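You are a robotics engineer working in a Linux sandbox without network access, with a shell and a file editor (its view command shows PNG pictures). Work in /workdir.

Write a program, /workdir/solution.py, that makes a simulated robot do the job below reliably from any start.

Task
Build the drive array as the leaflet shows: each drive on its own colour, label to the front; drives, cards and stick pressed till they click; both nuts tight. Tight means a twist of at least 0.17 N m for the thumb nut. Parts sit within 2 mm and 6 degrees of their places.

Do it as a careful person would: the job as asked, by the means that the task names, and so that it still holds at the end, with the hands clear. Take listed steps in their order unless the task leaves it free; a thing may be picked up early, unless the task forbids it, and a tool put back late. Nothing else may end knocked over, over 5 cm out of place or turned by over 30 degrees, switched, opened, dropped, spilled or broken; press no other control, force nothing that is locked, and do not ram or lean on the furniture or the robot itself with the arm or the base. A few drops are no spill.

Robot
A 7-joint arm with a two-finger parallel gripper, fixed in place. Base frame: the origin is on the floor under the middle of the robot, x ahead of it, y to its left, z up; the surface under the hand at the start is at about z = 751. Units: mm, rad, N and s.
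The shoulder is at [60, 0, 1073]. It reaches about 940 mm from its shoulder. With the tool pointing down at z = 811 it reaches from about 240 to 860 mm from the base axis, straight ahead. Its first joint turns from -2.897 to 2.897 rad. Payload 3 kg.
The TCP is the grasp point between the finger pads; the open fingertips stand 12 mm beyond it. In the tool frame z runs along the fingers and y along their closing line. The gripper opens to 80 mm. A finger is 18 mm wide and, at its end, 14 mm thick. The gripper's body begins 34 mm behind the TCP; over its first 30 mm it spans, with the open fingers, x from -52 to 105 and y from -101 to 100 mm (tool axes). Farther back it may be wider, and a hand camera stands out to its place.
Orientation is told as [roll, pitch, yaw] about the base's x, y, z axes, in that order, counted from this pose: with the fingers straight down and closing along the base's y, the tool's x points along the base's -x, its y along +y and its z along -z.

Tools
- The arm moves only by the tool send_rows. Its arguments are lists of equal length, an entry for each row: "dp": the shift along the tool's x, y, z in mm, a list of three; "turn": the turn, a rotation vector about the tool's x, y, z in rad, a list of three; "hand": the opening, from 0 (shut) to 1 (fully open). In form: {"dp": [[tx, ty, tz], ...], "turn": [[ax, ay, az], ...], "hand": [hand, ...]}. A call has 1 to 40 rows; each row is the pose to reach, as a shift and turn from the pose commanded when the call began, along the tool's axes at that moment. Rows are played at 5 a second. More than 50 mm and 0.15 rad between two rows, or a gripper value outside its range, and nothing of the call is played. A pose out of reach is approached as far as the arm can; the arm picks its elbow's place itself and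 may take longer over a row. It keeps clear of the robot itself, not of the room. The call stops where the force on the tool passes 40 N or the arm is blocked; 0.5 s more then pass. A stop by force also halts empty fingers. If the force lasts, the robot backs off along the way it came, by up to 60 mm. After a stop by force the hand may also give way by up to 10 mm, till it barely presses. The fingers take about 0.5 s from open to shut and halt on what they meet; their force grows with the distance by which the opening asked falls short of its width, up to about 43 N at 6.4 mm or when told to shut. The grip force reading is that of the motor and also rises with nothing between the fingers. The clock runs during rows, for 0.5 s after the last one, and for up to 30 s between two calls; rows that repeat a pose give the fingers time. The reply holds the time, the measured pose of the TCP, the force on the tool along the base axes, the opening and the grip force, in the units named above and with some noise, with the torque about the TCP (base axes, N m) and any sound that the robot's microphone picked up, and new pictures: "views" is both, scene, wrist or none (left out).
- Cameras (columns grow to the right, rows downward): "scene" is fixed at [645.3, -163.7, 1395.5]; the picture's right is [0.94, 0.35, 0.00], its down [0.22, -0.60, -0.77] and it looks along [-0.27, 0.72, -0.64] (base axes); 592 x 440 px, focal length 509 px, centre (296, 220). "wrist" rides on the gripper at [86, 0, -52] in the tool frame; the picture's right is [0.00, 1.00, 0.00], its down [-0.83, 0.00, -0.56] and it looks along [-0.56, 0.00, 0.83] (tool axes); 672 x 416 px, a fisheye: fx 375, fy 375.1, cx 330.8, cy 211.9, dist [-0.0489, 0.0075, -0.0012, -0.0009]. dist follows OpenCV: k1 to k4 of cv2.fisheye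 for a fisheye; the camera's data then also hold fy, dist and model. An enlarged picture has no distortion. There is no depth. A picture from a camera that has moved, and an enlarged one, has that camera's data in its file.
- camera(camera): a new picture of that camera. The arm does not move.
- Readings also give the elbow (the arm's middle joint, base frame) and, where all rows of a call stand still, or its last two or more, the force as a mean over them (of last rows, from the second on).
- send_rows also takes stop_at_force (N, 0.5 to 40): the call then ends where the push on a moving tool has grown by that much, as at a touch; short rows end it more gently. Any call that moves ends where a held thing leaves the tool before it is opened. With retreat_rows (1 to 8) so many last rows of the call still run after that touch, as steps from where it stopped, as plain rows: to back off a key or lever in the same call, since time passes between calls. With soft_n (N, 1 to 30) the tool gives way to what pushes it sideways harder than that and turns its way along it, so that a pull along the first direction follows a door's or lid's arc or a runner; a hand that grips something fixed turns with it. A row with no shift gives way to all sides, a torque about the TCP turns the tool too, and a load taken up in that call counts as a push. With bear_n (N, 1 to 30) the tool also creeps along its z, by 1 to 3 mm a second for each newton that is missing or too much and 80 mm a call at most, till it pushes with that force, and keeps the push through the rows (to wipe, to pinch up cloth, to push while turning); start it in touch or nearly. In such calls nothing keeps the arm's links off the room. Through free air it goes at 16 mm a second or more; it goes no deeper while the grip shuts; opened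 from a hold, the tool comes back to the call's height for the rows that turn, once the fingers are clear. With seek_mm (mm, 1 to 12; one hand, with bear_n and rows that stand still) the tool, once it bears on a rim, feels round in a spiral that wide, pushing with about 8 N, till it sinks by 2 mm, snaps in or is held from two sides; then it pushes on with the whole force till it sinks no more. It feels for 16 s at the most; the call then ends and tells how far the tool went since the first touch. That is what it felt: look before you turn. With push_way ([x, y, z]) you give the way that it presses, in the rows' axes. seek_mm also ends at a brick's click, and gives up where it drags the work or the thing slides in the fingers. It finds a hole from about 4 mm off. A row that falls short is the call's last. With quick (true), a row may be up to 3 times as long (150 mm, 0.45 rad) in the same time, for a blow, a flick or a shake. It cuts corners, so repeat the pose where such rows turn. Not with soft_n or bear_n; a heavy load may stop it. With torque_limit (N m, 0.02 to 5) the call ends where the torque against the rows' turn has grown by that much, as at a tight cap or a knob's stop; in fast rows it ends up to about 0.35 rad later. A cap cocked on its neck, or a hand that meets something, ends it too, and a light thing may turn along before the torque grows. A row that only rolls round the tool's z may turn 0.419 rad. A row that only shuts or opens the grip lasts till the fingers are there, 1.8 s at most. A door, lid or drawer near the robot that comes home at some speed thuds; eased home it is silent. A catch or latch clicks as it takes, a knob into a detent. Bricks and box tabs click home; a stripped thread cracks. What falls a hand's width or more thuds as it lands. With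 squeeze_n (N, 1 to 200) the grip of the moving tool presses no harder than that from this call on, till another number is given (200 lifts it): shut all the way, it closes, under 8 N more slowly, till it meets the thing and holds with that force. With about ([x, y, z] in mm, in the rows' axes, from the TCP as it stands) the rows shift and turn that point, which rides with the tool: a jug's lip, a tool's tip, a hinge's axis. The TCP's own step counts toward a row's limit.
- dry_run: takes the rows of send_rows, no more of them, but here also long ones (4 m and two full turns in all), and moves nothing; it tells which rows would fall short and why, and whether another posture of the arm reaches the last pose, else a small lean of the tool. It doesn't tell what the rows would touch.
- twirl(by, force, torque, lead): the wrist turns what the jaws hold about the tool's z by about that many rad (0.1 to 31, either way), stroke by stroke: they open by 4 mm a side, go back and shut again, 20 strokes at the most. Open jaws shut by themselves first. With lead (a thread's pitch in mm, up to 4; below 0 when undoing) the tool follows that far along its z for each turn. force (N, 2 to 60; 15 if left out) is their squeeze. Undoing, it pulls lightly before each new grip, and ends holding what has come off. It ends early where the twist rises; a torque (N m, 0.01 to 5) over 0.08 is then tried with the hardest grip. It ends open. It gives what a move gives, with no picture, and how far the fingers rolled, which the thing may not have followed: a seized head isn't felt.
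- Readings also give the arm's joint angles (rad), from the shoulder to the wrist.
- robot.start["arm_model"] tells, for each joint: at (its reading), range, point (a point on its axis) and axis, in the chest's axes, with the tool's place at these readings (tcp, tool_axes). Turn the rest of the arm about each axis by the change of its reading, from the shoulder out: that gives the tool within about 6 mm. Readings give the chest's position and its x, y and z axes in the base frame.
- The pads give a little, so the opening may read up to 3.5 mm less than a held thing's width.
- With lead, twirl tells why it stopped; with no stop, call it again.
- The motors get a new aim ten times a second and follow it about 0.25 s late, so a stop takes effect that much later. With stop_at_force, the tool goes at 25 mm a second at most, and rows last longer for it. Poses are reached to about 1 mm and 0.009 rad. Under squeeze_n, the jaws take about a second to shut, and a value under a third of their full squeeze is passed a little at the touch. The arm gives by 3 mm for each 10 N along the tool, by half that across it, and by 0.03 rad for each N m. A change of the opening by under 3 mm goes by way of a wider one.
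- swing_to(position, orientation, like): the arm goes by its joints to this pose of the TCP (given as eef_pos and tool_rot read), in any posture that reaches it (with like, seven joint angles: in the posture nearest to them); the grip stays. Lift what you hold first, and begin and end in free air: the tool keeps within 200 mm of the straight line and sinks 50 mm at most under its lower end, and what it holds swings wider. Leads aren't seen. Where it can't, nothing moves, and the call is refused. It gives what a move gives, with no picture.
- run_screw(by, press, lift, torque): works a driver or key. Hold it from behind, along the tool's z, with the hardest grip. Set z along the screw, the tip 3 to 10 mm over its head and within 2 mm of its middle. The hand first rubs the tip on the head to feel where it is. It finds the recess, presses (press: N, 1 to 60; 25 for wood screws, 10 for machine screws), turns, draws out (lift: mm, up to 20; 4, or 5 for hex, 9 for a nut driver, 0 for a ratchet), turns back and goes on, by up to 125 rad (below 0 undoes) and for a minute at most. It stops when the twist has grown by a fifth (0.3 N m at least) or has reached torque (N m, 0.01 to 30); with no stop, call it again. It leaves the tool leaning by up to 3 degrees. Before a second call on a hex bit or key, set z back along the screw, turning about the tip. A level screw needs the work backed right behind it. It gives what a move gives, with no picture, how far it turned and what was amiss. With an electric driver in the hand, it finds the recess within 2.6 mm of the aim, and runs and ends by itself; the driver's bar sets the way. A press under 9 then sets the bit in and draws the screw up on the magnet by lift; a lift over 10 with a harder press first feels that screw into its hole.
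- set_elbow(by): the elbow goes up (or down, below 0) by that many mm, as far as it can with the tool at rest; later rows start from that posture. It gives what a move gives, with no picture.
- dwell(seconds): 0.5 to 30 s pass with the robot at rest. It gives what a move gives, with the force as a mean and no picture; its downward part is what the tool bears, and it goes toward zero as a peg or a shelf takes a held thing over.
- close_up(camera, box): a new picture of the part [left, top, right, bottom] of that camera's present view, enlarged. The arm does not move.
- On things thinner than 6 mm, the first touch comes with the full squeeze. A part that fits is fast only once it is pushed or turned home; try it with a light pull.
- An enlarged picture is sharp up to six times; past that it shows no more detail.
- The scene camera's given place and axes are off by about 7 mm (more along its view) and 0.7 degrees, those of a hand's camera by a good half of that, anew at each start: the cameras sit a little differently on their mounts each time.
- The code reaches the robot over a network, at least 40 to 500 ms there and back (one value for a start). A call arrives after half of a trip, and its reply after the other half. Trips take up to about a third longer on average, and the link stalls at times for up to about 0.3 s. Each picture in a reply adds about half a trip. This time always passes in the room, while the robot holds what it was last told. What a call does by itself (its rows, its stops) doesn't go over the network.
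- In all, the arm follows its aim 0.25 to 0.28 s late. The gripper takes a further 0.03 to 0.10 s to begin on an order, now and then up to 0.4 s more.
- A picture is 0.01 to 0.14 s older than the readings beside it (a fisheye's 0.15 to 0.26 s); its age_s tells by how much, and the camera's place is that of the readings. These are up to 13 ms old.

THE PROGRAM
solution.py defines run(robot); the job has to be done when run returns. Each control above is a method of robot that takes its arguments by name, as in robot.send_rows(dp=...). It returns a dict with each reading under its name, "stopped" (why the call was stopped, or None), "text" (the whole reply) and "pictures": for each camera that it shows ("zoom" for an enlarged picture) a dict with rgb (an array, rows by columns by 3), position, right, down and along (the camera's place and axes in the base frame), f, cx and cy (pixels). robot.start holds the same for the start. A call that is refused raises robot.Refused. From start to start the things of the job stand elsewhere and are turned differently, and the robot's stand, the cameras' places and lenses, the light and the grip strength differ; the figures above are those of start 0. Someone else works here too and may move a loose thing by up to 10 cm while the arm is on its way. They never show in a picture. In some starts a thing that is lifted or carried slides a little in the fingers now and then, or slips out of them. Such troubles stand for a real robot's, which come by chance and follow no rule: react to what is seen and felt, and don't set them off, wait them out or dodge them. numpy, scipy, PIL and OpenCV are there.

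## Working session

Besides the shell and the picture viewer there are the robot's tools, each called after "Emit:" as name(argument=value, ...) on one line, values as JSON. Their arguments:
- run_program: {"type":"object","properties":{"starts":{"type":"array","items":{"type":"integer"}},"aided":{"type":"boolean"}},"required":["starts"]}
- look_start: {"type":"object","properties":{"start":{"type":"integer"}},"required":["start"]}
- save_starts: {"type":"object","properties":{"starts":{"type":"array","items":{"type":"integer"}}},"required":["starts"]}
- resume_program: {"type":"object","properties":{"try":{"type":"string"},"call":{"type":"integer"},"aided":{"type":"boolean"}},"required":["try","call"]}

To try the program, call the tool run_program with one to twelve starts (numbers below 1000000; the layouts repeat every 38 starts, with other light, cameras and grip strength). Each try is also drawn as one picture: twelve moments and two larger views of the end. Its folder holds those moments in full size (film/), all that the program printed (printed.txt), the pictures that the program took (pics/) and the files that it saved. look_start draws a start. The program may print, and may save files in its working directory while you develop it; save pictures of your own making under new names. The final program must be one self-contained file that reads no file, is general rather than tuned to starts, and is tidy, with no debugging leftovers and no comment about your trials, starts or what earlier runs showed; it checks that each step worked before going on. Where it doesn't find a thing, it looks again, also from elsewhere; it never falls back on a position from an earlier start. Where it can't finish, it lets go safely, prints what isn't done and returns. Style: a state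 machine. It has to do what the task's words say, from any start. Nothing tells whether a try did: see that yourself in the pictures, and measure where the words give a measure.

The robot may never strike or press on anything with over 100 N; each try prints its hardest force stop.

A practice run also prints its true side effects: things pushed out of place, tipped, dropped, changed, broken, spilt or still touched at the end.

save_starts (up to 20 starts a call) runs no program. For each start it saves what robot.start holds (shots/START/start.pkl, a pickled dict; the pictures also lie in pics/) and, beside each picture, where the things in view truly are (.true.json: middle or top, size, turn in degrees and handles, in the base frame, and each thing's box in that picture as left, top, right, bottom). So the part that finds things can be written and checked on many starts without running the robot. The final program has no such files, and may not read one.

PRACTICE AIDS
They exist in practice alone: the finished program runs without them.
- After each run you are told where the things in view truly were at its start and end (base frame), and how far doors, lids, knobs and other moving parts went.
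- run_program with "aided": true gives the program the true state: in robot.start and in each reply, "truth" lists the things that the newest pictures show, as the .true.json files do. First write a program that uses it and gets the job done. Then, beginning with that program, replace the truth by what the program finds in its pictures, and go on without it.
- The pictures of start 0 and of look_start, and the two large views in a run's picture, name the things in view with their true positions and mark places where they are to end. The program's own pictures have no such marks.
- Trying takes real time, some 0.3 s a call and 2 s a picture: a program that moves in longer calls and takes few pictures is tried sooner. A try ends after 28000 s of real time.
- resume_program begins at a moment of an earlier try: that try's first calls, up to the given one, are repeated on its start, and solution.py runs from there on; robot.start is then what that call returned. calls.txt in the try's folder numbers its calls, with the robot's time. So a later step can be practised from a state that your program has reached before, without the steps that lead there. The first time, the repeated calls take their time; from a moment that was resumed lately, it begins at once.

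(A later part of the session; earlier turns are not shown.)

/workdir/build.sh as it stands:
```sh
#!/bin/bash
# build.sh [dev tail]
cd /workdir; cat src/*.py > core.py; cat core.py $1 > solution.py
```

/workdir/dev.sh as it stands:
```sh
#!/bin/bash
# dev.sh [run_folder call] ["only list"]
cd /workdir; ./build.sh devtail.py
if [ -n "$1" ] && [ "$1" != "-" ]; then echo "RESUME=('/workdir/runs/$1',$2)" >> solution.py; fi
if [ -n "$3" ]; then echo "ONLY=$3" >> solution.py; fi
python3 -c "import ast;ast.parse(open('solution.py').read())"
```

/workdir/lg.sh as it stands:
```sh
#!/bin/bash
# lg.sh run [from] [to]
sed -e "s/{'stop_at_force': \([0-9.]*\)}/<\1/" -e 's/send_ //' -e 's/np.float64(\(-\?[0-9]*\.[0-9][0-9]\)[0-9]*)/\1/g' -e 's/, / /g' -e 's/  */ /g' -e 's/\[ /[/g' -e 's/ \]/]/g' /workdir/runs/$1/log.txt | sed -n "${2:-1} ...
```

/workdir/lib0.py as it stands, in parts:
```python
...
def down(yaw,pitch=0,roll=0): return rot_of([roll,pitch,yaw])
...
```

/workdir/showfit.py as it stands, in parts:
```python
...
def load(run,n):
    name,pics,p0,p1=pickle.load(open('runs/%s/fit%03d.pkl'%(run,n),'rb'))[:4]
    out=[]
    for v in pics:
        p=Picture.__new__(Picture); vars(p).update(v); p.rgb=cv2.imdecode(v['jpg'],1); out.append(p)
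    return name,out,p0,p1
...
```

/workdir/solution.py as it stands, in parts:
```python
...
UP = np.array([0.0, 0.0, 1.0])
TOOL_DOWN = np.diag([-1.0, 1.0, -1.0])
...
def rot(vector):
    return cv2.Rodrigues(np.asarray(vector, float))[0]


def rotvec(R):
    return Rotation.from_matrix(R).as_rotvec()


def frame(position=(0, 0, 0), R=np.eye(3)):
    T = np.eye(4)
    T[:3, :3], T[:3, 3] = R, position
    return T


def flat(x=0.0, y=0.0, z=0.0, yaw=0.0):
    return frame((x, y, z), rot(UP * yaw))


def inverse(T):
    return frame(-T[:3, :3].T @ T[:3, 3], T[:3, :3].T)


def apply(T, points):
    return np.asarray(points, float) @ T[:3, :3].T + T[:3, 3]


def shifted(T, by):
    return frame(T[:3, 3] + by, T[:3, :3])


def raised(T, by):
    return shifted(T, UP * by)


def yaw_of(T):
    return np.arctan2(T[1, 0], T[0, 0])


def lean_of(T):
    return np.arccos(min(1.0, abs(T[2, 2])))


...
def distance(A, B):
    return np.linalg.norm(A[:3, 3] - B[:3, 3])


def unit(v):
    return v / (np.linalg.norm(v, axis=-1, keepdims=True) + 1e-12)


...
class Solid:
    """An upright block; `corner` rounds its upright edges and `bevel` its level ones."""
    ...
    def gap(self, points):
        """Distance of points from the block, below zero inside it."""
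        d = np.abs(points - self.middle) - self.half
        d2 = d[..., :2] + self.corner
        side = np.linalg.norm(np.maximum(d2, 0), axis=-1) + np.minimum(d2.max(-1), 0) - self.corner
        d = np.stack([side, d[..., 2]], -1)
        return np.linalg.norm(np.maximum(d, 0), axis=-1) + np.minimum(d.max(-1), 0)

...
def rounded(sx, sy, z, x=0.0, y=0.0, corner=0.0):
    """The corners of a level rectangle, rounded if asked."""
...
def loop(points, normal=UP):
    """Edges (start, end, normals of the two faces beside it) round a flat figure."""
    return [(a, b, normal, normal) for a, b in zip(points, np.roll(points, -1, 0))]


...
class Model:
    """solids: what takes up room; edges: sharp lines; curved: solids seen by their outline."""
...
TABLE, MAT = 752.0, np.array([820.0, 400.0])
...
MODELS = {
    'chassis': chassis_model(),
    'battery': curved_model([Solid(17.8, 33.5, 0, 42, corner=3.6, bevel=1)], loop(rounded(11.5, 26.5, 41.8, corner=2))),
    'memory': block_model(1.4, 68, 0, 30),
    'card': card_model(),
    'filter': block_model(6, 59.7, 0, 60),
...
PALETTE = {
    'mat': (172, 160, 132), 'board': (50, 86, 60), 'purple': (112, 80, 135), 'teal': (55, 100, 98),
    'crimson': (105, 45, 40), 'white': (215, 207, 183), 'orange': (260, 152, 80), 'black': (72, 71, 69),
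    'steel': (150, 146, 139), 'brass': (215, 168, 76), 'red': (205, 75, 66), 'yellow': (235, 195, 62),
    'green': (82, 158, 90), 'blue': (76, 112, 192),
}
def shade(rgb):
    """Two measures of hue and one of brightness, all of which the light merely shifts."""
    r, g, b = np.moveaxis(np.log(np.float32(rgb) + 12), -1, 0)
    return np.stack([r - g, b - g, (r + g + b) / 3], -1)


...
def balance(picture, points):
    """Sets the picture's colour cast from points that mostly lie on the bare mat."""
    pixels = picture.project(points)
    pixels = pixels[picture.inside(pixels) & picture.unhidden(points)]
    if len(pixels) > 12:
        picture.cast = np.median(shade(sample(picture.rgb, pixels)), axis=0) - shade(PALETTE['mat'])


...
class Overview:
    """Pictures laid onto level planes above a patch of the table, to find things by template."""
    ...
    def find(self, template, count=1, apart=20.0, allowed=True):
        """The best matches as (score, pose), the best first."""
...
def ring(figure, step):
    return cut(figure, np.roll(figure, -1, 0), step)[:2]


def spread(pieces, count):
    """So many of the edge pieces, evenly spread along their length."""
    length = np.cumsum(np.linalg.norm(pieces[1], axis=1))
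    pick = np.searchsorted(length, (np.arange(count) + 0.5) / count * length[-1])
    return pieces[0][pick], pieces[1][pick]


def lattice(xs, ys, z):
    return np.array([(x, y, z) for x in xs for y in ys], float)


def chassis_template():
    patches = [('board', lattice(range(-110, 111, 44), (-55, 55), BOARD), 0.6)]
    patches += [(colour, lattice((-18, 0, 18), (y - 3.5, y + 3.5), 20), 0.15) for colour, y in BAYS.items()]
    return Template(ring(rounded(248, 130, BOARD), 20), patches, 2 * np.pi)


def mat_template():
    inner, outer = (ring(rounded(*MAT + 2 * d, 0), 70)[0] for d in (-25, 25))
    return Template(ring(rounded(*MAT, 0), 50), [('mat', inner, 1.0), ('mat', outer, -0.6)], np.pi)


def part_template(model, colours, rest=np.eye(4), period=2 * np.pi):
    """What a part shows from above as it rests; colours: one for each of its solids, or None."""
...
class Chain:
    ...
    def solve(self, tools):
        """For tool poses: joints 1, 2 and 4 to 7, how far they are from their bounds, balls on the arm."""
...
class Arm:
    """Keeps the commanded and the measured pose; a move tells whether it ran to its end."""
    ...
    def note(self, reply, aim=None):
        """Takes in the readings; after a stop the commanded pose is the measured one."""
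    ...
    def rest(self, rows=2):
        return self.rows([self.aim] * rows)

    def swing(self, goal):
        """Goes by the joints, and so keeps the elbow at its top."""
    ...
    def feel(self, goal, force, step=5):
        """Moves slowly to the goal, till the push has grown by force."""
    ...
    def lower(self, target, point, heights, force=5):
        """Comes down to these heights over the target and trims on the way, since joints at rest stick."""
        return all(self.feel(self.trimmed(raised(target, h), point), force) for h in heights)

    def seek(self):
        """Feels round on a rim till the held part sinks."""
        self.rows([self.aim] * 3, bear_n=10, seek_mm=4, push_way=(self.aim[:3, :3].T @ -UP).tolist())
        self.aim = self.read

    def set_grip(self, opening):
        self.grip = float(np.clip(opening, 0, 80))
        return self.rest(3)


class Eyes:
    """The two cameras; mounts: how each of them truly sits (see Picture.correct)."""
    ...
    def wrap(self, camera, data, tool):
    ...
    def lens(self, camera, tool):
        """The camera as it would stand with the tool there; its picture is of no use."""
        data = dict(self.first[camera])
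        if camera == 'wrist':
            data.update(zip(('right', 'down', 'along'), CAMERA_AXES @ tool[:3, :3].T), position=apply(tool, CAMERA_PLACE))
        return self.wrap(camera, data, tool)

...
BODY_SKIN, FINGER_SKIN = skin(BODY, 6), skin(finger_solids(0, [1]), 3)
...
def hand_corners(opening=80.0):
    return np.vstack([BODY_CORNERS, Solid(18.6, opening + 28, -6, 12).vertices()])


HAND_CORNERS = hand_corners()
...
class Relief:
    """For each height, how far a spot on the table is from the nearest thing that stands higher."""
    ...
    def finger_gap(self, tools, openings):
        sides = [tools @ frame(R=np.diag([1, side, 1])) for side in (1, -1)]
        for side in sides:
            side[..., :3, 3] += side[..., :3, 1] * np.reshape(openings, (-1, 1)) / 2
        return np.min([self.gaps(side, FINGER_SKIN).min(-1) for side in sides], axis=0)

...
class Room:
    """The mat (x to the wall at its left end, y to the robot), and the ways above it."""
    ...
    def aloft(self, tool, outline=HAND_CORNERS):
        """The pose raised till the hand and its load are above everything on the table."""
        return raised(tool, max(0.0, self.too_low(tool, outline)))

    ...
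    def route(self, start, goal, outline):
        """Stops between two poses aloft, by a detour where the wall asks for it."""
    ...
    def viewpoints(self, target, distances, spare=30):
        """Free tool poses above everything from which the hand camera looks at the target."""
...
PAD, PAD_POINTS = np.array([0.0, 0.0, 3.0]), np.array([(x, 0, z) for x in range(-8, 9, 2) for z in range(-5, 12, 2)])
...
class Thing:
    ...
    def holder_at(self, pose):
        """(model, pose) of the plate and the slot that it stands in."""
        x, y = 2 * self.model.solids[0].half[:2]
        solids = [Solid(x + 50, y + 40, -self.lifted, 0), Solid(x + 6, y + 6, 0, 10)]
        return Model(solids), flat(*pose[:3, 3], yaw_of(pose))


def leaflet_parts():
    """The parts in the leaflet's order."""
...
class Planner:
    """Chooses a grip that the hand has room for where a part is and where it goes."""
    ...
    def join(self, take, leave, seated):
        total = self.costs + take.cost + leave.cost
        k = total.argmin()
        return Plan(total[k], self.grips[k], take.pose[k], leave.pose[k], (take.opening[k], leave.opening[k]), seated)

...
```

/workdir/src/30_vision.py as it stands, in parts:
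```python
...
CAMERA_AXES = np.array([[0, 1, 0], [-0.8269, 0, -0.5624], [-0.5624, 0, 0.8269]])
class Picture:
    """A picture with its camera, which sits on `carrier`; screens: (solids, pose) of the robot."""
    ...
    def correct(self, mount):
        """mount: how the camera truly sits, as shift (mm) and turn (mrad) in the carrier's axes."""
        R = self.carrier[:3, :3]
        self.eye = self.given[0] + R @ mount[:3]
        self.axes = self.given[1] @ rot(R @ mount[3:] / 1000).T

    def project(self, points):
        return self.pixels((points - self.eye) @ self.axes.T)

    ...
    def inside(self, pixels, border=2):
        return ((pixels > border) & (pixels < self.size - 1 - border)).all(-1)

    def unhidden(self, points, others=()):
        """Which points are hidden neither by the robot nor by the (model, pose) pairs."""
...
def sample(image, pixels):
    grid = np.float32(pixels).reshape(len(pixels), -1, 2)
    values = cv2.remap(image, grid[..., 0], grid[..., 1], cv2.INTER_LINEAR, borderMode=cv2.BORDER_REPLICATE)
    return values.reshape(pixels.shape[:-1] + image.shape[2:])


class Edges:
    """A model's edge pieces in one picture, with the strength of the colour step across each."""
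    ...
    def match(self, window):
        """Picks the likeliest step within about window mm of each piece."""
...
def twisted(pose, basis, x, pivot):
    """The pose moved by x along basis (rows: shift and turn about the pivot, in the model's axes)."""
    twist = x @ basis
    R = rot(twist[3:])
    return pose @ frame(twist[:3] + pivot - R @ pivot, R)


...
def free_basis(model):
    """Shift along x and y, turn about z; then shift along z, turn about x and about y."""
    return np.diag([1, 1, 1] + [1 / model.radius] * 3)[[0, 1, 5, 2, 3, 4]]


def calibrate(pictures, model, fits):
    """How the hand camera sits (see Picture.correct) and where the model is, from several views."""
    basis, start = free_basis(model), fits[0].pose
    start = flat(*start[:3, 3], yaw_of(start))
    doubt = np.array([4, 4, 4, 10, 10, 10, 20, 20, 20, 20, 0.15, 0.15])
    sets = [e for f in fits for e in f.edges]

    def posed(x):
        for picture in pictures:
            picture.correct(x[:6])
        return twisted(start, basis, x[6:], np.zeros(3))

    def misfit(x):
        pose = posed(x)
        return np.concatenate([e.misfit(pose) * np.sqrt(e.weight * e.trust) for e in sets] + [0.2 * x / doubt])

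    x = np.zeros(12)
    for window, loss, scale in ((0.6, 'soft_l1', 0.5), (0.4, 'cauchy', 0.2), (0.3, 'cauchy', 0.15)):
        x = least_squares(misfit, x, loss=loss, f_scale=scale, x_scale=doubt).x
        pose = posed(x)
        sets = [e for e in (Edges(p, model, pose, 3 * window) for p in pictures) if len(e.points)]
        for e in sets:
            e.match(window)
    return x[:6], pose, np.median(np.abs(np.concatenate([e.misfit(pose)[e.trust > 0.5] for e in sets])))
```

View /workdir/start0/pics/000_scene.png

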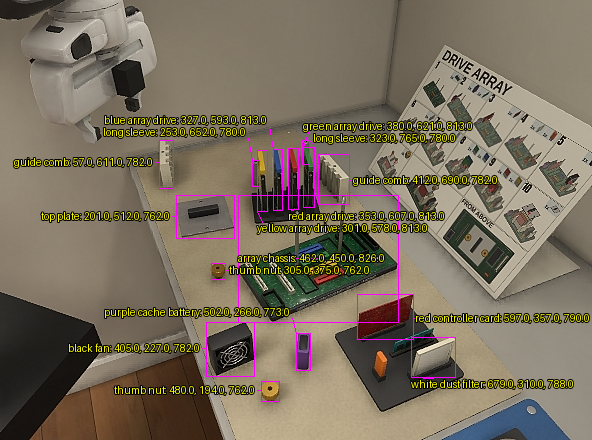

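```bash
cd /workdir; python3 - <<'EOF'
import re
s=open('src/30_vision.py').read()
old=s[s.index('def calibrate('):]
new='''def calibrate(pictures, model, start, fits, doubt):
    """How a camera sits (see Picture.correct) and where the model is, as far as each is in doubt."""
    basis, doubt = free_basis(model), np.array(doubt)
    sets = [e for f in fits for e in f.edges]

    def posed(x):
        for picture in pictures:
            picture.correct(x[:6])
        return twisted(start, basis, x[6:], np.zeros(3))

    def misfit(x):
        pose = posed(x)
        return np.concatenate([e.misfit(pose) * np.sqrt(e.weight * e.trust) for e in sets] + [0.2 * x / doubt])

    x = np.zeros(12)
    for window, loss, scale in ((0.6, 'soft_l1', 0.5), (0.4, 'cauchy', 0.2), (0.3, 'cauchy', 0.15)):
        x = least_squares(misfit, x, loss=loss, f_scale=scale, x_scale=doubt).x
        pose = posed(x)
        sets = [e for e in (Edges(p, model, pose, 3 * window) for p in pictures) if len(e.points)]
        for e in sets:
            e.match(window)
    return x[:6], pose, np.median(np.abs(np.concatenate([e.misfit(pose)[e.trust > 0.5] for e in sets])))
'''
open('src/30_vision.py','w').write(s.replace(old,new))
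EOF
cat > src/60_sight.py <<'EOF'

# ----------------------------------------------------------------------------- what is where

class Trouble(Exception):
    """A step has not worked; args: why, and the state from which to try again."""


def levelled(pose, z):
    return flat(*pose[:2, 3], z, yaw_of(pose))


def padded(model, pose, margin):
    corners = apply(pose, model.corners)
    return corners + margin * unit(corners - corners.mean(0))


class Scene:
    """Where the mat, the chassis and the parts are, and the looks that tell it."""

    def __init__(self, arm):
        self.arm, self.eyes, self.parts = arm, Eyes(arm), leaflet_parts()
        self.room = self.chassis = None
        self.pictures, self.surveys = [], 0

    def others(self, part=None):
        """(model, pose) of the chassis and of all parts in sight but this one."""
        return [(MODELS['chassis'], self.chassis)] + [(p.model, p.pose) for p in self.parts
                                                      if p is not part and p.pose is not None]

    def obstacles(self, part=None):
        return self.others(part) + [p.holder for p in self.parts if p.holder]

    def travel(self, goal, outline=HAND_CORNERS):
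        """Straight up, across above everything, and straight down."""
        arm, room = self.arm, self.room
        top, over = room.aloft(arm.aim, outline), room.aloft(goal, outline)
        if not ((distance(arm.aim, top) < 4 or arm.feel(top, 8, 15))
                and all(arm.swing(stop) for stop in room.route(top, over, outline))
                and (distance(over, goal) < 0.5 or arm.feel(goal, 5, 15))):
            raise Trouble(f'the arm was stopped on its way ({arm.stopped})', 'recover')

    def look_from(self, target, distances, cost):
        """Goes to the viewpoint for which cost(tools, joints, lines of sight) is least."""
        tools, joints = self.room.viewpoints(target, distances)
        if not len(tools):
            tools, joints = self.room.viewpoints(target, range(200, 600, 40), 10)
        now = self.arm.chain.solve(self.arm.aim).joints
        effort = 0.08 * np.abs(joints - now).max(1) + 0.15 * np.abs(joints[:, 3]) + (tools[:, 2, 3] - TABLE) / 1000
        self.travel(tools[np.argmin(cost(tools, joints, tools[:, :3, :3] @ CAMERA_AXES[2]) + effort)])

    def orient(self, pictures):
        """Finds the chassis and the mat roughly, in a picture of each camera."""
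        views = [Overview([p], flat(450, 0, TABLE), (900, 1500), 5) for p in pictures.values()]
        score, self.chassis = max((view.find(chassis_template())[0] for view in views), key=lambda found: found[0])
        for camera, picture in pictures.items():
            balance(picture, apply(self.chassis, ring(rounded(310, 190, 0), 10)[0]))
            self.eyes.casts[camera] = picture.cast
        view = Overview(list(pictures.values()), flat(*self.chassis[:3, 3]), (1300, 1300), 10)
        mat = view.find(mat_template())[0][1]
        self.room = Room(self.arm.chain, mat @ flat(yaw=np.pi * (mat[:2, 1] @ mat[:2, 3] > 0)))
        return score > 0.11

    def seek_chassis(self, picture, pose, size):
        """Fits the chassis in a picture, within a patch of that size round the pose."""
        model = MODELS['chassis']
        if size:
            pose = Overview([picture], pose, (size, size), 3).find(chassis_template())[0][1]
        return fit([picture], model, pose, free_basis(model), [12, 12, 8], [4, 4, 4, 4, 2, 2], UP * 20)

    def calibrate_hand_camera(self):
        """Looks at the chassis from all round, to learn its place and how the camera sits."""
        pictures, fits = [], []
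        for k, roll in enumerate(np.linspace(1.6, -3.1, 8)):
            self.look_from(apply(self.chassis, UP * 20), (230, 270, 310, 350), lambda tools, joints, sights: (
                np.abs(joints[:, 5] - roll) + 2 * np.abs(np.arccos(-tools[:, 2, 2]) - 0.6 * (k % 2))))
            pictures.append(self.eyes.picture('wrist', apply(self.chassis, rounded(260, 140, 20))))
            fits.append(self.seek_chassis(pictures[-1], self.chassis, 0 if k else 420))
            if fits[-1].quality < 0.4:
                return False
            self.chassis = levelled(fits[0].pose, TABLE)
        self.eyes.mounts['wrist'], self.chassis, misfit = calibrate(
            pictures, MODELS['chassis'], levelled(fits[0].pose, fits[0].pose[2, 3]), fits,
            [4, 4, 4, 10, 10, 10, 20, 20, 20, 20, 0.15, 0.15])
        return misfit < 0.25

    def calibrate_scene_camera(self):
        """Learns how the scene camera sits, if the arm leaves it the view of the chassis."""
        corners = padded(MODELS['chassis'], self.chassis, 10)
        if not self.eyes.mounts['scene'].any() and self.eyes.lens('scene', self.arm.pose).unhidden(corners).all():
            picture = self.eyes.picture('scene', corners)
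            found = self.seek_chassis(picture, self.chassis, 360)
            if found.quality > 0.4:
                self.eyes.mounts['scene'] = calibrate([picture], MODELS['chassis'], self.chassis, [found],
                                                      [6, 6, 6, 10, 10, 10] + [0.02] * 6)[0]

    def survey(self):
        """Takes wide pictures all over the mat, each time from other places."""
        mat, side = self.room.mat, (-1) ** self.surveys
        self.pictures = []
        for x, y in ((-300, 0), (-160, 90), (-100, -90), (50, 90), (150, -90), (290, 90), (330, -90)):
            self.look_from(apply(mat, (x + 25 * (self.surveys % 3), side * y, 0)), (320, 360), lambda tools, _, sights: (
                np.arccos(np.clip(-sights[:, 2], -1, 1)) + 0.5 * np.abs(tools[:, :3, 1] @ mat[:3, 1])))
            self.pictures.append(self.wide_picture())
            self.calibrate_scene_camera()
        if not self.surveys:
            rough = Overview(self.pictures, mat, (940, 520), 4).find(mat_template())[0][1]
            rough = rough @ flat(yaw=np.pi * (rough[:3, 0] @ mat[:3, 0] < 0))
            model = Model([Solid(*MAT, -1, 0)], loop(rounded(*MAT, 0)), step=15)
            self.room.mat = fit(self.pictures, model, levelled(rough, self.chassis[2, 3]),
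                                free_basis(model)[:3], [5, 5, 3], [3, 3, 3]).pose
        self.surveys += 1

    def wide_picture(self):
        picture = self.eyes.picture('wrist')
        balance(picture, apply(self.room.mat, lattice(range(-380, 381, 20), range(-170, 171, 20), 0)))
        self.eyes.casts['wrist'] = picture.cast
        return picture

    def fit_standing(self, part, pictures, pose, reach):
        """Fits a part that stands on the table or in its holder."""
        lean = 1.5 if part.lifted else 0.4
        limits = [reach, reach, min(reach, 3)] if part.turns else [reach, reach]
        return fit(pictures, part.model, pose, free_basis(part.model), limits, [2, 2, 2, 0.3, lean, lean],
                   others=self.others(part), floor=11 if part.lifted else 1)

    def detect(self, parts, pictures, place, size):
        """Looks for the parts in a patch of the table, the most distinct ones first."""
        view = Overview(pictures, place, size, 1.6)
        points = apply(place, view.grid)
        x, y, _ = np.moveaxis(apply(inverse(self.room.mat), points), -1, 0)
        on_table = (np.abs(x) < MAT[0] / 2 + 25) & (np.abs(y) < MAT[1] / 2 + 30)
        for part in sorted(parts, key=lambda p: p.colours[0] in ('white', 'black', 'steel')):
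            allowed = on_table.copy()
            for model, pose in self.others(part):
                for solid in model.solids[:2]:
                    level = points + UP * (apply(pose, solid.middle)[2] - place[2, 3])
                    allowed &= solid.gap(apply(inverse(pose), level)) > 5
            period = 2 * np.pi if part.kind == 'comb' else np.pi if part.turns else 1e-3
            template = part_template(part.model, part.colours, flat(z=part.lifted), period)
            best = 0.085
            for score, pose in view.find(template, 4, allowed=allowed):
                found = self.fit_standing(part, pictures, raised(pose, part.lifted), 3)
                if found.quality > 0.45 and score * found.quality > best:
                    best, part.pose = score * found.quality, found.pose
            if part.pose is not None:
                self.settle_facing(part, pictures)
                part.holder = part.holder_at(part.pose) if part.lifted else None

    def settle_facing(self, part, pictures):
        """Turns a card or drive round if its heat sink or label is on the other side."""
        if part.kind == 'card':
            points, colour = lattice((-7, -5), range(-12, 13, 4), 40), 'crimson'
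        elif part.kind == 'drive':
            points, colour = lattice(range(-24, 25, 6), (-5.5,), 92), part.colours[1]
        else:
            return
        hue, sides = unit(shade(PALETTE[colour])[:2]), []
        poses = part.pose, part.pose @ flat(yaw=np.pi)
        for pose in poses:
            world, seen = apply(pose, points), [np.full(5, 0.25)]
            board = Model(part.model.solids[:1])
            for picture in pictures:
                pixels = picture.project(world)
                clear = picture.inside(pixels) & picture.unhidden(world, self.others(part) + [(board, pose)])
                if clear.any():
                    seen.append((shade(sample(picture.rgb, pixels[clear])) - picture.cast)[:, :2] @ hue)
            sides.append(np.median(np.concatenate(seen)))
        part.facing = sides
        part.pose = poses[np.argmin(sides) if part.kind == 'card' else np.argmax(sides)]

    def close_picture(self, part, pose, margin=8, camera='wrist'):
        return self.eyes.picture(camera, padded(part.model, pose, margin))

    def side_look(self, part, tool):
        """A close picture of a part from beside the plane in which the hand will see it."""
        top = apply(part.pose, UP * 0.8 * part.model.height)
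        probes, others = top + lattice((-6, 6), (-6, 6), 0), self.others(part)
        grasp = self.arm.chain.solve(tool).joints

        def cost(tools, joints, sights):
            cost = 3 * np.abs(np.abs(sights @ tool[:3, 1]) - 0.55) + 0.15 * np.abs(joints - grasp).max(1)
            best = np.argsort(cost)[:25]
            cost += 2
            cost[best] -= [2 * self.eyes.lens('wrist', T).unhidden(probes, others).mean() for T in tools[best]]
            return cost

        self.look_from(top, (190, 230, 270, 310), cost)
        return self.close_picture(part, part.pose, 15)

    def refit_chassis(self, pictures, about, load=()):
        """Corrects the chassis' place, most exactly about a point on it."""
        model = MODELS['chassis']
        found = fit(pictures, model, self.chassis, free_basis(model)[:3], [3, 3, 2], [1, 1, 0.5], about,
                    self.others()[1:] + list(load))
        if found.quality > 0.6:
            self.chassis = found.pose
            for part in self.parts:
                if part.done:
                    part.pose = self.chassis @ part.seat
        return found
EOF
cat > src/70_job.py <<'EOF'

# ----------------------------------------------------------------------------- the job

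class Job:
    """The state machine: each state is a method that returns the next one's name."""

    def __init__(self, robot):
        self.robot, self.arm = robot, Arm(robot)
        self.scene = Scene(self.arm)
        self.part = self.plan = self.held = self.goal = None
        self.state = 'orient'

    def step(self):
        try:
            self.state = getattr(self, self.state)()
        except Trouble as trouble:
            print('trouble', self.part and self.part.name, trouble)
            self.state = 'end'

    def orient(self):
        eyes = self.scene.eyes
        pictures = {camera: eyes.wrap(camera, data, self.arm.pose) for camera, data in eyes.first.items()}
        if not self.scene.orient(pictures) or not self.scene.calibrate_hand_camera():
            raise Trouble('the chassis was not found', 'orient')
        return 'survey'

    def survey(self):
        scene = self.scene
        for _ in range(3):
            missing = [p for p in scene.parts if p.pose is None]
            if missing:
                scene.survey()
                scene.detect(missing, scene.pictures, scene.room.mat, MAT + 120)
        return 'choose'

    def choose(self):
        self.part = next((p for p in self.scene.parts if not p.done), None)
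        return 'locate' if self.part else 'end'

    def free_seats(self, part):
        taken = [p.seat for p in self.scene.parts if p.done and p.kind == part.kind]
        return [self.scene.chassis @ seat @ twin for seat in part.seats
                if all(distance(seat, T) > 5 for T in taken) for twin in part.twins]

    def make_plan(self):
        part, scene = self.part, self.scene
        self.plan = Planner(scene.room, scene.obstacles(part), part).plan(part.pose, self.free_seats(part))
        if np.isinf(self.plan.cost):
            raise Trouble('the hand has no room for it', 'end')

    def free_height(self, tool, opening, least):
        """How far above that pose the hand has room all round, and at least that far."""
        relief = Relief(self.scene.room.mat, self.scene.obstacles(self.part))
        heights = least + np.arange(0, 160, 5.0)
        tools = np.array([raised(tool, h) for h in heights])
        gaps = np.minimum(relief.finger_gap(tools, opening), relief.gaps(tools, BODY_SKIN).min(-1))
        return heights[np.argmax(np.r_[gaps[:-1] > 6, True])]

    def locate(self):
        part, scene, arm = self.part, self.scene, self.arm
        if part.pose is None:
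            raise Trouble('not found', 'survey')
        self.make_plan()
        pictures = [scene.side_look(part, self.plan.start @ self.plan.grip.hold)]
        found = scene.fit_standing(part, pictures, part.pose, 5)
        if found.quality < 0.45:
            raise Trouble('it is not where it was', 'search')
        part.pose = found.pose
        scene.settle_facing(part, scene.pictures + pictures)
        self.make_plan()
        plan = self.plan
        tool = plan.start @ plan.grip.hold
        self.above = apply(plan.start, part.model.corners)[:, 2].max() - apply(tool, HAND_CORNERS)[:, 2].min()
        scene.travel(raised(tool, self.free_height(tool, 80, self.above + 25)))
        pictures.append(scene.close_picture(part, part.pose))
        found = scene.fit_standing(part, pictures, plan.start, 2)
        if scene.fit_standing(part, pictures[1:], found.pose, 1).quality < 0.4:
            raise Trouble('it is not where it was', 'search')
        part.pose = found.pose
        return 'pick'

    def pick(self):
        part, arm, grip = self.part, self.arm, self.plan.grip
        across = unit((part.pose @ grip.hold)[:3, 1] * [1, 1, 0])
        lean = across * (across @ np.cross(UP, part.pose[:3, 2])) * bool(part.lifted)
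        tool = frame(R=rot(lean) @ rot(UP * yaw_of(part.pose))) @ grip.hold
        tool = shifted(tool, apply(part.pose @ grip.hold, PAD) - apply(tool, PAD))
        arm.set_grip(self.plan.openings[0])
        arm.rest(8)
        tare = arm.force
        if not arm.lower(tool, PAD, (self.above + 14, self.above + 6, 8, 0)):
            raise Trouble(f'the fingers met something ({arm.stopped})', 'locate')
        error = inverse(arm.pose) @ tool
        arm.set_grip(0)
        if not max(grip.width - 4.5, 0.4) < arm.opening < grip.width + 1.5:
            raise Trouble(f'the fingers closed to {arm.opening} mm', 'locate')
        self.held = frame(error[:3, 3] * [1, 0, 1], rot(rotvec(error[:3, :3]) * [0, 1, 0])) @ inverse(grip.hold)
        part.pose = None
        if not arm.feel(raised(arm.aim, 22), 5):
            raise Trouble(f'it did not come free ({arm.stopped})', 'locate')
        arm.rest(8)
        self.load = (tare - arm.force)[2]
        self.measure_held()
        return 'carry'

    def outline(self):
        return np.vstack([hand_corners(self.arm.opening), apply(self.held, self.part.model.corners)])

    def measure_held(self):
        """Fits the part in the fingers, between which it may have slid."""
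        part, scene = self.part, self.scene
        pose = self.arm.pose @ self.held
        pictures = [scene.close_picture(part, pose, 12, camera) for camera in ('wrist', 'scene')]
        tool = pictures[0].carrier
        (x, y, z), none = self.held[:3, :3], np.zeros(3)
        turn = 1 / part.model.radius
        basis = np.array([np.r_[x, none], np.r_[z, none], np.r_[none, y * turn],
                          np.r_[y, none], np.r_[none, x * turn], np.r_[none, z * turn]])
        found = fit(pictures, part.model, tool @ self.held, basis, [4, 4, 4], [1, 1, 1, 0.4, 0.3, 0.3],
                    apply(inverse(self.held), PAD), scene.others(part))
        return found, inverse(tool) @ found.pose

    def carry(self):
        part, scene, arm, plan = self.part, self.scene, self.arm, self.plan
        self.goal = plan.end
        part.seat = inverse(scene.chassis) @ plan.end if plan.seated else None
        tool = plan.end @ inverse(self.held)
        entry = part.entry if plan.seated else 0
        scene.travel(raised(tool, self.free_height(tool, arm.opening, entry + 22)), self.outline())
        return 'align' if plan.seated else 'park'

    def park(self):
        part, arm = self.part, self.arm
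        tool, foot = self.goal @ inverse(self.held), self.held[:3, 3]
        if arm.lower(tool, foot, (14, 6)):
            arm.feel(raised(arm.aim, -12), 3, 1)
        part.pose, part.lifted = levelled(arm.pose @ self.held, self.goal[2, 3]), 0
        self.let_go()
        return 'locate'

    def align(self):
        part, scene, arm = self.part, self.scene, self.arm
        found, held = self.measure_held()
        if found.quality < 0.25:
            raise Trouble('it is not in the fingers', 'search')
        pictures = [scene.eyes.picture('wrist', apply(scene.chassis, rounded(250, 132, 20)))]
        if scene.refit_chassis(pictures, part.seat[:3, 3], [(part.model, found.pose)]).quality < 0.6:
            raise Trouble('the chassis is not where it was', 'search')
        self.goal = scene.chassis @ part.seat
        return 'insert'

    def height_left(self):
        """How far the held part is above its goal."""
        return (self.arm.pose @ self.held)[2, 3] - self.goal[2, 3]

    def sink(self, level, force, step):
        return self.arm.feel(raised(self.arm.aim, level - self.height_left()), force, step)

    def insert(self):
        part, arm = self.part, self.arm
        tool, foot = self.goal @ inverse(self.held), self.held[:3, 3]
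        arm.heard = ''
        arm.lower(tool, foot, part.entry + np.array([14, 8, 3]))
        if part.kind == 'nut':
            self.sink(0, 6, 1)
            return 'tighten'
        if not self.sink(part.entry - 8, 16, 1) and self.height_left() > part.entry - 3:
            arm.seek()
        while self.height_left() > 12:
            arm.rest(3)
            arm.aim = shifted(arm.aim, np.round(0.12 * arm.force * [1, 1, 0]))
            if not self.sink(max(self.height_left() - 20, 8), 16, 3):
                break
        if self.height_left() > 0.5:
            self.sink(-7, 16, 1)
        if part.click and not arm.heard:
            self.sink(-12, 30, 1)
        if self.height_left() > 1.5:
            raise Trouble('it does not go in', 'end')
        return 'release'

    def let_go(self):
        arm = self.arm
        arm.set_grip(self.plan.openings[1])
        self.held = None
        if not arm.feel(raised(arm.aim, self.free_height(arm.aim, arm.grip, 35)), 5, 8):
            raise Trouble(f'the hand caught on something ({arm.stopped})', 'check')
        arm.grip = 80.0

    def release(self):
        self.part.done, self.part.pose = True, self.goal
        self.let_go()
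        return 'check'

    def check(self):
        part, scene, arm = self.part, self.scene, self.arm
        arm.feel(scene.room.aloft(arm.aim), 8, 15)
        pictures = [scene.close_picture(part, part.pose, 8, camera) for camera in ('wrist', 'scene')]
        basis = free_basis(part.model)[[3, 0, 1, 2, 4, 5]]
        found = fit(pictures, part.model, part.pose, basis, [8], [4, 0.4, 0.4, 0.4, 0.6, 0.6],
                    others=scene.others(part), floor=min(part.entry, 12))
        return 'choose'

    def tighten(self):
        arm = self.arm
        for _ in range(4):
            if not arm.note(self.robot.twirl(by=12.57, force=25, torque=0.25, lead=1.0)):
                break
            self.measure_held()
        arm.grip = min(arm.opening, 80.0)
        return 'release'


def run(robot):
    job = Job(robot)
    while job.state != 'end':
        job.step()
EOF
cat > devtail.py <<'EOF'

# ---- development wrapper
import pickle, time, os, traceback
np.set_printoptions(precision=2, suppress=True, linewidth=220)
LOG=open('log.txt','w'); T0=time.time()
def log(*a): print(*a,file=LOG,flush=True)
def brief(T): return '%s r%s'%(T[:3,3].round(1),np.degrees(rotvec(T[:3,:3])).round(1))
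class Spy:
    def __init__(s,robot,n=0): s.r=robot; s.n=n; s.start=robot.start; s.Refused=robot.Refused; s.job=None; s.pics=0
    def __getattr__(s,name):
        def call(**kw):
            try: r=getattr(s.r,name)(**kw)
            except s.Refused as e: log('    REFUSED',name,str(e)[:200]); s.n+=1; raise
            s.n+=1
            if 'eef_pos' not in r: s.pics+=1; return r
            extra=[l for l in r['text'].split('\n') if l.split(':')[0] not in ('t','eef_pos','tool_rot','contact_force','wrist_torque','opening','grip_force','joint angles','elbow','chest position','chest axes','mean force','mean torque') and not l.startswith('joints allow')]
            extra=['STOP' if l.startswith('stopped in row') and 'as much as was asked' in l else l for l in extra]
            opts={k:(np.round(v,2).tolist()) for k,v in kw.items() if k not in('dp','turn','hand','like','orientation','position')}
            j=s.job; rel=''
            if j and j.held is not None and j.goal is not None and j.state not in('pick','carry'):
                T=shifted(frame(r['eef_pos'],Rotation.from_euler('xyz',r['tool_rot']).as_matrix()@TOOL_DOWN),j.arm.bias)@j.held
                rel='rel '+brief(inverse(j.goal)@T)
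            if extra or rel or (j and j.state=='pick'):
                log('    #%d %s'%(s.n,name[:5]),len(kw.get('dp',())),opts or '','t%.0f'%r['t'],'F',r.get('mean force',r['contact_force']),'Q',r.get('mean torque',r['wrist_torque']),'o',r['opening'],rel,' | '.join(extra)[:400])
            return r
        return call
def packed(p): return dict({a:b for a,b in vars(p).items() if a not in('tone','rgb','past_robot')},jpg=cv2.imencode('.jpg',p.rgb,[1,95])[1])
def unpacked(v):
    p=Picture.__new__(Picture); vars(p).update(v); p.rgb=cv2.imdecode(v['jpg'],1); return p
_fit=fit; FITS=[]
def fit(pictures,model,pose,*a,**k):
    f=_fit(pictures,model,pose,*a,**k)
    if len(pictures)<=3 and pictures[0].dist is None:
        name=next((n for n,m in MODELS.items() if m is model),'?')
        log('    fit',len(FITS),name,len(pictures),'q%.2f'%f.quality,[len(e.points) for e in f.edges],'d',brief(inverse(pose)@f.pose),'sd',f.spread.round(1))
        FITS.append(0); pickle.dump((name,[packed(p) for p in pictures],pose,f.pose),open('fit%03d.pkl'%(len(FITS)-1),'wb'))
    return f
def snapshot(job,spy):
    sc=job.scene; d=dict(n=spy.n,arm={k:v for k,v in vars(job.arm).items() if k not in('robot','chain')},
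        job={k:v for k,v in vars(job).items() if k not in('robot','arm','scene','part')},mat=sc.room.mat,part=sc.parts.index(job.part) if job.part else None,
        scene={k:v for k,v in vars(sc).items() if k not in('arm','eyes','parts','room','pictures')},eyes=dict(mounts=sc.eyes.mounts,casts=sc.eyes.casts),
        parts=[{k:v for k,v in vars(p).items() if k not in('model',)} for p in sc.parts])
    if not os.path.exists('snap0.pkl'): pickle.dump(dict(start=spy.start,pics=[packed(p) for p in sc.pictures]),open('snap0.pkl','wb'))
    pickle.dump(d,open('snap%d.pkl'%spy.n,'wb'))
def restore(robot,folder,n):
    z=pickle.load(open(folder+'/snap0.pkl','rb')); d=pickle.load(open(folder+'/snap%d.pkl'%n,'rb'))
    spy=Spy(robot,n); spy.start=z['start']; job=Job(spy); vars(job.arm).update(d['arm']); vars(job).update(d['job']); sc=job.scene; vars(sc).update(d['scene']); vars(sc.eyes).update(d['eyes'])
    sc.room=Room(job.arm.chain,d['mat']); sc.pictures=[unpacked(v) for v in z['pics']]; order=[]
    for v in d['parts']:
        p=next(p for p in sc.parts if p.name==v['name']); vars(p).update({k:x for k,x in v.items() if k not in('entry','click','seats','weight')}); order.append(p)
    if d['part'] is not None: job.part=order[d['part']]
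    return spy,job
RESUME=None; ONLY=None; HOOK=None
def run(robot):
    if RESUME: spy,job=restore(robot,*RESUME)
    else: spy=Spy(robot); job=Job(spy)
    spy.job=job; last=None
    if HOOK: return HOOK(job)
    while job.state!='end':
        st=job.state
        if st in('choose','insert','tighten','align','pick'): snapshot(job,spy)
        if st=='choose':
            if last=='survey':
                log('mount',job.scene.eyes.mounts,'chassis',brief(job.scene.chassis),'mat',brief(job.scene.room.mat))
                for p in job.scene.parts: log('  ',p.name,None if p.pose is None else brief(p.pose),np.round(getattr(p,'facing',[]),2))
            if ONLY: job.scene.parts.sort(key=lambda p:not any(k in p.name for k in ONLY))
            if ONLY and all(p.done for p in job.scene.parts if any(k in p.name for k in ONLY)): break
        log('#%d pic%d %s %s (%.0fs)'%(spy.n,spy.pics,st,job.part.name if job.part and st=='locate' else '',time.time()-T0))
        try: job.step()
        except Exception: log(traceback.format_exc()); print('CRASH',traceback.format_exc()[-400:]); break
        if st=='locate' and job.plan: h=job.plan.grip.hold; log('    plan %.1f w%.0f lean%.0f pad'%(job.plan.cost,job.plan.grip.width,np.degrees(lean_of(h))),apply(h,PAD).round(1),np.round(job.plan.openings,1),job.plan.seated,np.round(getattr(job.part,'facing',[]),2))
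        if st=='pick': log('    load %.2f'%getattr(job,'load',0))
        last=st
    print('done',sum(p.done for p in job.scene.parts),'real %.0fs'%(time.time()-T0))
EOF
./dev.sh; python3 -m pyflakes solution.py 2>&1 | head
```

```text
python3.13: No module named pyflakes
```

Emit:
run_program(starts=[9])

```text
start 9: the program ran to its end; ended at 4 s after 2 calls; force stops 0; side effects: none; picture: runs/023_start9/film.png
truly, at the start (base frame, mm): array chassis middle [400.0, 394.0, 826.0], turned 141.0 degrees; guide comb middle [-30.0, 569.0, 782.0], turned 91.0 degrees; long sleeve middle [84.0, 686.0, 780.0], turned 134.0 degrees; guide comb middle [221.0, 704.0, 782.0], turned 28.0 degrees; long sleeve middle [272.0, 636.0, 780.0], turned 127.0 degrees; top plate middle [84.0, 404.0, 762.0], turned 44.0 degrees; black fan middle [390.0, 199.0, 782.0], turned -101.0 degrees; white dust filter middle [614.0, 206.0, 788.0], turned -42.0 degrees; purple cache battery middle [296.0, 327.0, 773.0], turned -99.0 degrees; red array drive middle [181.0, 569.0, 813.0], turned -52.0 degrees; yellow array drive middle [134.0, 532.0, 813.0], turned -52.0 degrees; green array drive middle [204.0, 588.0, 813.0], turned -52.0 degrees; blue array drive middle [157.0, 550.0, 813.0], turned -52.0 degrees; thumb nut middle [85.0, 600.0, 762.0], turned -157.0 degrees; thumb nut middle [249.0, 263.0, 762.0], turned 25.0 degrees; red controller card middle [529.0, 249.0, 790.0], turned -42.0 degrees
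truly, at the end (base frame, mm): array chassis middle [400.0, 394.0, 826.0], turned 141.0 degrees; guide comb middle [-30.0, 569.0, 782.0], turned 91.0 degrees; long sleeve middle [84.0, 686.0, 780.0], turned 134.0 degrees; guide comb middle [221.0, 704.0, 782.0], turned 28.0 degrees; long sleeve middle [272.0, 636.0, 780.0], turned 127.0 degrees; top plate middle [84.0, 404.0, 762.0], turned 44.0 degrees; black fan middle [390.0, 199.0, 782.0], turned -101.0 degrees; white dust filter middle [614.0, 206.0, 788.0], turned -42.0 degrees; purple cache battery middle [296.0, 327.0, 773.0], turned -99.0 degrees; red array drive middle [181.0, 569.0, 813.0], turned -52.0 degrees; yellow array drive middle [134.0, 532.0, 813.0], turned -52.0 degrees; green array drive middle [204.0, 588.0, 813.0], turned -52.0 degrees; blue array drive middle [157.0, 550.0, 813.0], turned -52.0 degrees; thumb nut middle [85.0, 600.0, 762.0], turned -157.0 degrees; thumb nut middle [249.0, 263.0, 762.0], turned 25.0 degrees; red controller card middle [529.0, 249.0, 790.0], turned -42.0 degrees
CRASH  2, 2], UP * 20)
  File "solution.py", line 1642, in fit
    FITS.append(0); pickle.dump((name,[packed(p) for p in pictures],pose,f.pose),open('fit%03d.pkl'%(len(FITS)-1),'wb'))
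                    ~~~~~~~~~~~^^^^^^^^^^^^^^^^^^^^^^^^^^^^^^^^^^^^^^^^^^^^^^^^^^^^^^^^^^^^^^^^^^^^^^^^^^^^^^^^^^^^^^^^^
_pickle.PicklingError: Can't pickle <class '<run_path>.Solid'>: import of module '<run_path>' failed

done 0 real 4s
```

```bash
cd /workdir; python3 - <<'EOF'
s=open('devtail.py').read()
s=s.replace("LOG=open(","import sys,types\n_M=types.ModuleType('core'); sys.modules['core']=_M\nfor _c in (Solid,Model,Plan,Grip): _c.__module__='core'; setattr(_M,_c.__name__,_c)\nLOG=open(")
open('devtail.py','w').write(s)
EOF
./dev.sh
```

```text
(no output)
```

Emit:
run_program(starts=[9])

```text
start 9: the program ran to its end; ended at 1402 s after 658 calls; force stops 0; side effects: none; picture: runs/024_start9/film.png
truly, at the start (base frame, mm): array chassis middle [400.0, 394.0, 826.0], turned 141.0 degrees; guide comb middle [-30.0, 569.0, 782.0], turned 91.0 degrees; long sleeve middle [84.0, 686.0, 780.0], turned 134.0 degrees; guide comb middle [221.0, 704.0, 782.0], turned 28.0 degrees; long sleeve middle [272.0, 636.0, 780.0], turned 127.0 degrees; top plate middle [84.0, 404.0, 762.0], turned 44.0 degrees; black fan middle [390.0, 199.0, 782.0], turned -101.0 degrees; white dust filter middle [614.0, 206.0, 788.0], turned -42.0 degrees; purple cache battery middle [296.0, 327.0, 773.0], turned -99.0 degrees; red array drive middle [181.0, 569.0, 813.0], turned -52.0 degrees; yellow array drive middle [134.0, 532.0, 813.0], turned -52.0 degrees; green array drive middle [204.0, 588.0, 813.0], turned -52.0 degrees; blue array drive middle [157.0, 550.0, 813.0], turned -52.0 degrees; thumb nut middle [85.0, 600.0, 762.0], turned -157.0 degrees; thumb nut middle [249.0, 263.0, 762.0], turned 25.0 degrees; red controller card middle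 [529.0, 249.0, 790.0], turned -42.0 degrees
truly, at the end (base frame, mm): array chassis middle [400.0, 393.0, 826.0], turned 140.0 degrees; guide comb middle [368.0, 419.0, 796.0], turned 140.0 degrees; long sleeve middle [433.0, 365.0, 854.0], turned 62.0 degrees; guide comb middle [432.0, 367.0, 796.0], turned -40.0 degrees; top plate middle [400.0, 393.0, 893.0], turned -40.0 degrees; black fan middle [330.0, 433.0, 796.0], turned -40.0 degrees; white dust filter middle [305.0, 453.0, 796.0], turned 140.0 degrees; purple cache battery middle [508.0, 353.0, 787.0], turned 140.0 degrees; red array drive middle [423.0, 421.0, 827.0], turned 141.0 degrees; yellow array drive middle [407.0, 402.0, 827.0], turned 140.0 degrees; green array drive middle [392.0, 384.0, 827.0], turned 140.0 degrees; blue array drive middle [377.0, 365.0, 827.0], turned 140.0 degrees; thumb nut middle [333.0, 610.0, 764.0], turned -89.0 degrees; thumb nut middle [433.0, 365.0, 897.0], turned 10.0 degrees; red controller card middle [458.0, 344.0, 798.0], turned 141.0 degrees; teal memory module middle [468.0, 306.0, 781.0], turned -40.0 degrees
done 17 real 1024s
```

```bash
cd /workdir; grep -n "locate " runs/024_start9/log.txt | head -30; ./lg.sh 024_start9 1 60
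```

```text
31:#31 pic16 locate purple battery (67s)
63:#63 pic25 locate memory card (131s)
94:#94 pic34 locate red controller card (179s)
126:#127 pic43 locate dust filter (233s)
158:#159 pic52 locate orange stick (280s)
190:#191 pic61 locate fan (330s)
222:#223 pic70 locate first comb (369s)
266:#269 pic79 locate second comb (442s)
289:#294 pic83 locate second comb (483s)
327:#333 pic92 locate first sleeve (554s)
365:#371 pic101 locate second sleeve (593s)
403:#409 pic110 locate green drive (626s)
439:#445 pic119 locate blue drive (666s)
475:#481 pic128 locate yellow drive (706s)
511:#517 pic137 locate red drive (743s)
547:#553 pic146 locate top plate (781s)
579:#585 pic155 locate first thumb nut (810s)
618:#626 pic170 locate second thumb nut (962s)
#0 pic0 orient (0s)
 fit 0 chassis 1 q0.83 [265] d [0.2 -0.2 1.6] r[-0.2 0.3 2.4] sd [0.2 0. 0.2 0.3 0.2 0.3]
 fit 1 chassis 1 q0.96 [294] d [-3.3 2. -1.8] r[0.2 0.5 0.1] sd [0.1 0. 0.1 0.2 0.2 0.4]
 fit 2 chassis 1 q0.98 [294] d [0. -2.1 0.6] r[-0.6 0.5 -0.2] sd [0.1 0.1 0.2 0.2 0.3 0.1]
 fit 3 chassis 1 q0.98 [294] d [4.3 -0. -1.5] r[-0.6 -0.4 -0.] sd [0.1 0. 0.1 0.2 0.2 0.3]
 fit 4 chassis 1 q0.99 [272] d [5.1 1.3 0.4] r[-0.5 -0.3 -0.1] sd [0.1 0.1 0.1 0.2 0.3 0.3]
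 fit 5 chassis 1 q0.99 [295] d [3. 7.7 -1.3] r[0.5 -0.7 -0.] sd [0.1 0. 0.1 0.2 0.2 0.4]
 fit 6 chassis 1 q0.98 [277] d [3.1 6.8 0.8] r[0.2 -0.8 -0.1] sd [0.1 0.1 0.1 0.2 0.3 0.3]
 fit 7 chassis 1 q0.95 [295] d [-0.5 7.4 -2.] r[0.5 -0.2 -0.] sd [0.1 0. 0.1 0.2 0.4 0.4]
#16 pic8 survey (21s)
 fit 8 chassis 1 q0.98 [288] d [11.7 -6.9 -6.7] r[-0.2 0.9 -2.] sd [0.9 1. 0.2 1.2 0.3 0.2]
mount {'wrist': array([1.81 -1.59 -1.16 -7.32 11.72 9.73]) 'scene': array([-4.65 -14.12 8.57 1.51 14.01 -2.59])} chassis [399.7 394. 751.9] r[0.1 0.1 140.3] mat [311.8 398.4 751.9] r[0. 0. 134.4]
 purple battery [295.4 328.9 752.7] r[0.7 0.9 -98.4] []
 memory card [581. 232.7 758.4] r[-0. 0.5 137.7] []
 red controller card [532.8 243.4 758.] r[-1.1 -3.7 -42.6] [0.25 0.07]
 dust filter [611.6 205.2 757.9] r[1.3 0.5 137.4] []
 orange stick [547.3 169.2 758.2] r[2.7 -1.5 132.1] []
 fan [387.5 199.8 753.3] r[-0.5 -0.1 -102.] []
 first comb [-28.4 572.3 752.8] r[0.3 0.3 -88.7] []
 second comb [223.8 705.9 751.9] r[0.7 -0.2 -150.6] []
 first sleeve [84.8 686.5 751.8] r[-1.2 -0.6 134.6] []
 second sleeve [270.6 635.3 751.9] r[0.6 0.6 133.9] []
 green drive [207.1 587.5 757.8] r[0.2 -0.9 -51.9] [0.25 0.1]
 blue drive [159.7 550.8 758.1] r[0.3 -0.7 -51.1] [0.2 -0.08]
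 yellow drive [134.8 532.2 758.] r[0.1 -0.3 -50.3] [0.67 0.03]
 red drive [181.1 569.1 758.] r[-0. -0.2 -50.7] [0.69 0.03]
 top plate [83.9 405.1 752.2] r[-0. 1. -136.5] []
 first thumb nut [248.4 263.5 752.2] r[-1.8 -1.2 130.9] []
 second thumb nut [84.1 600.2 751.5] r[-2. -0.9 134.3] []
#31 pic16 choose (67s)
#31 pic16 locate purple battery (67s)
 fit 9 battery 1 q1.00 [83] d [1.8 -1.3 -0.] r[-0.2 -1. -0.6] sd [0.1 0.3 0.2 0.3 0.3 0.2]
 fit 10 battery 2 q0.78 [83 88] d [0. -1.1 -0.] r[-0.4 0.2 -0.1] sd [0.1 0.1 0.2 0.2 0.2 0.1]
 fit 11 battery 1 q0.86 [87] d [-0.1 -0. 0.1] r[0.1 0.1 0.2] sd [0.3 0.1 0.3 0.3 0.2 0.3]
 plan 0.3 w34 lean14 pad [0. 0. 33.5] [47.5 41.5] True []
#36 pic18 pick (89s)
 #37 3 t84 F [-0.13 0.04 -0.06] Q [-0.03 -0.03 0.0] o 48.1 
 #38 8 t86 F [0.18 0.18 0.18] Q [-0.03 -0.02 -0.02] o 48.1 
 #39 3 <5 t88 F [-0.1 -0.1 0.1] Q [0.03 0.01 0.02] o 48.1 
 #40 2 <5 t89 F [-0.6 -0.3 0.2] Q [-0.01 -0.03 -0.03] o 48.1 
 #41 4 <5 t90 F [-0.3 -0.5 -0.2] Q [0.0 -0.01 0.04] o 48.1 
 #42 2 <5 t91 F [0.7 -0.2 -0.2] Q [0.04 -0.03 0.01] o 48.1 
 #43 3 t93 F [0.15 0.03 -0.1] Q [0.02 -0.03 -0.01] o 33.2 
 #44 5 <5 t94 F [0.1 -0.1 -0.2] Q [-0.01 -0.01 0.03] o 33.2 
 #45 8 t97 F [0.07 -0.08 -0.39] Q [-0.01 -0.01 -0.01] o 33.2 
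 fit 12 battery 2 q0.76 [83 63] d [-0.9 0.5 1.3] r[0.3 -0.7 -0.] sd [0.3 0.2 0.1 0.2 0.1 0.2]
 load 0.57
#47 pic20 carry (99s)
#50 pic20 align (112s)
 fit 13 battery 2 q0.75 [80 36] d [0.4 0.2 -1.] r[0.1 0.4 0.1] sd [0.2 0.1 0.1 0.1 0.1 0.2]
 fit 14 chassis 1 q0.97 [176] d [-0.1 -0.9 0.] r[0. -0. 0.1] sd [0.1 0.1 0.2]
#53 pic23 insert (115s)
 #54 2 <5 t115 F [0.2 -0.5 0.1] Q [-0.01 -0.02 0.01] o 33.2 rel [-0. -0.1 22.3] r[-0.2 -0. -0.3] 
 #55 2 <5 t116 F [-0.2 -0.4 0.6] Q [-0.02 0.03 0.0] o 33.2 rel [0.7 -0.1 16.3] r[-0.2 -0. -0.3] 
 #56 1 <5 t117 F [-1.0 0.2 -1.0] Q [-0.02 0.01 0.01] o 33.2 rel [0.6 -0.1 11.3] r[-0.2 -0. -0.3] 
 #57 12 <16 t120 F [0.2 -0.5 1.7] Q [0.05 -0.01 0.03] o 33.2 rel [0.1 0.6 1.2] r[-0.1 -0. -0.3] 
 #58 9 <16 t123 F [-0.4 -0.8 2.4] Q [0.03 0.02 0.01] o 33.2 rel [0.5 0.5 1.2] r[-0.2 -0.1 -0.3] STOP
#58 pic23 release (124s)
 #59 3 t124 F [0.29 -0.08 0.0] Q [0.0 0.02 -0.02] o 41.5 rel [0.5 0.5 1.2] r[-0.2 -0.1 -0.3] 
#60 pic23 check (127s)
```

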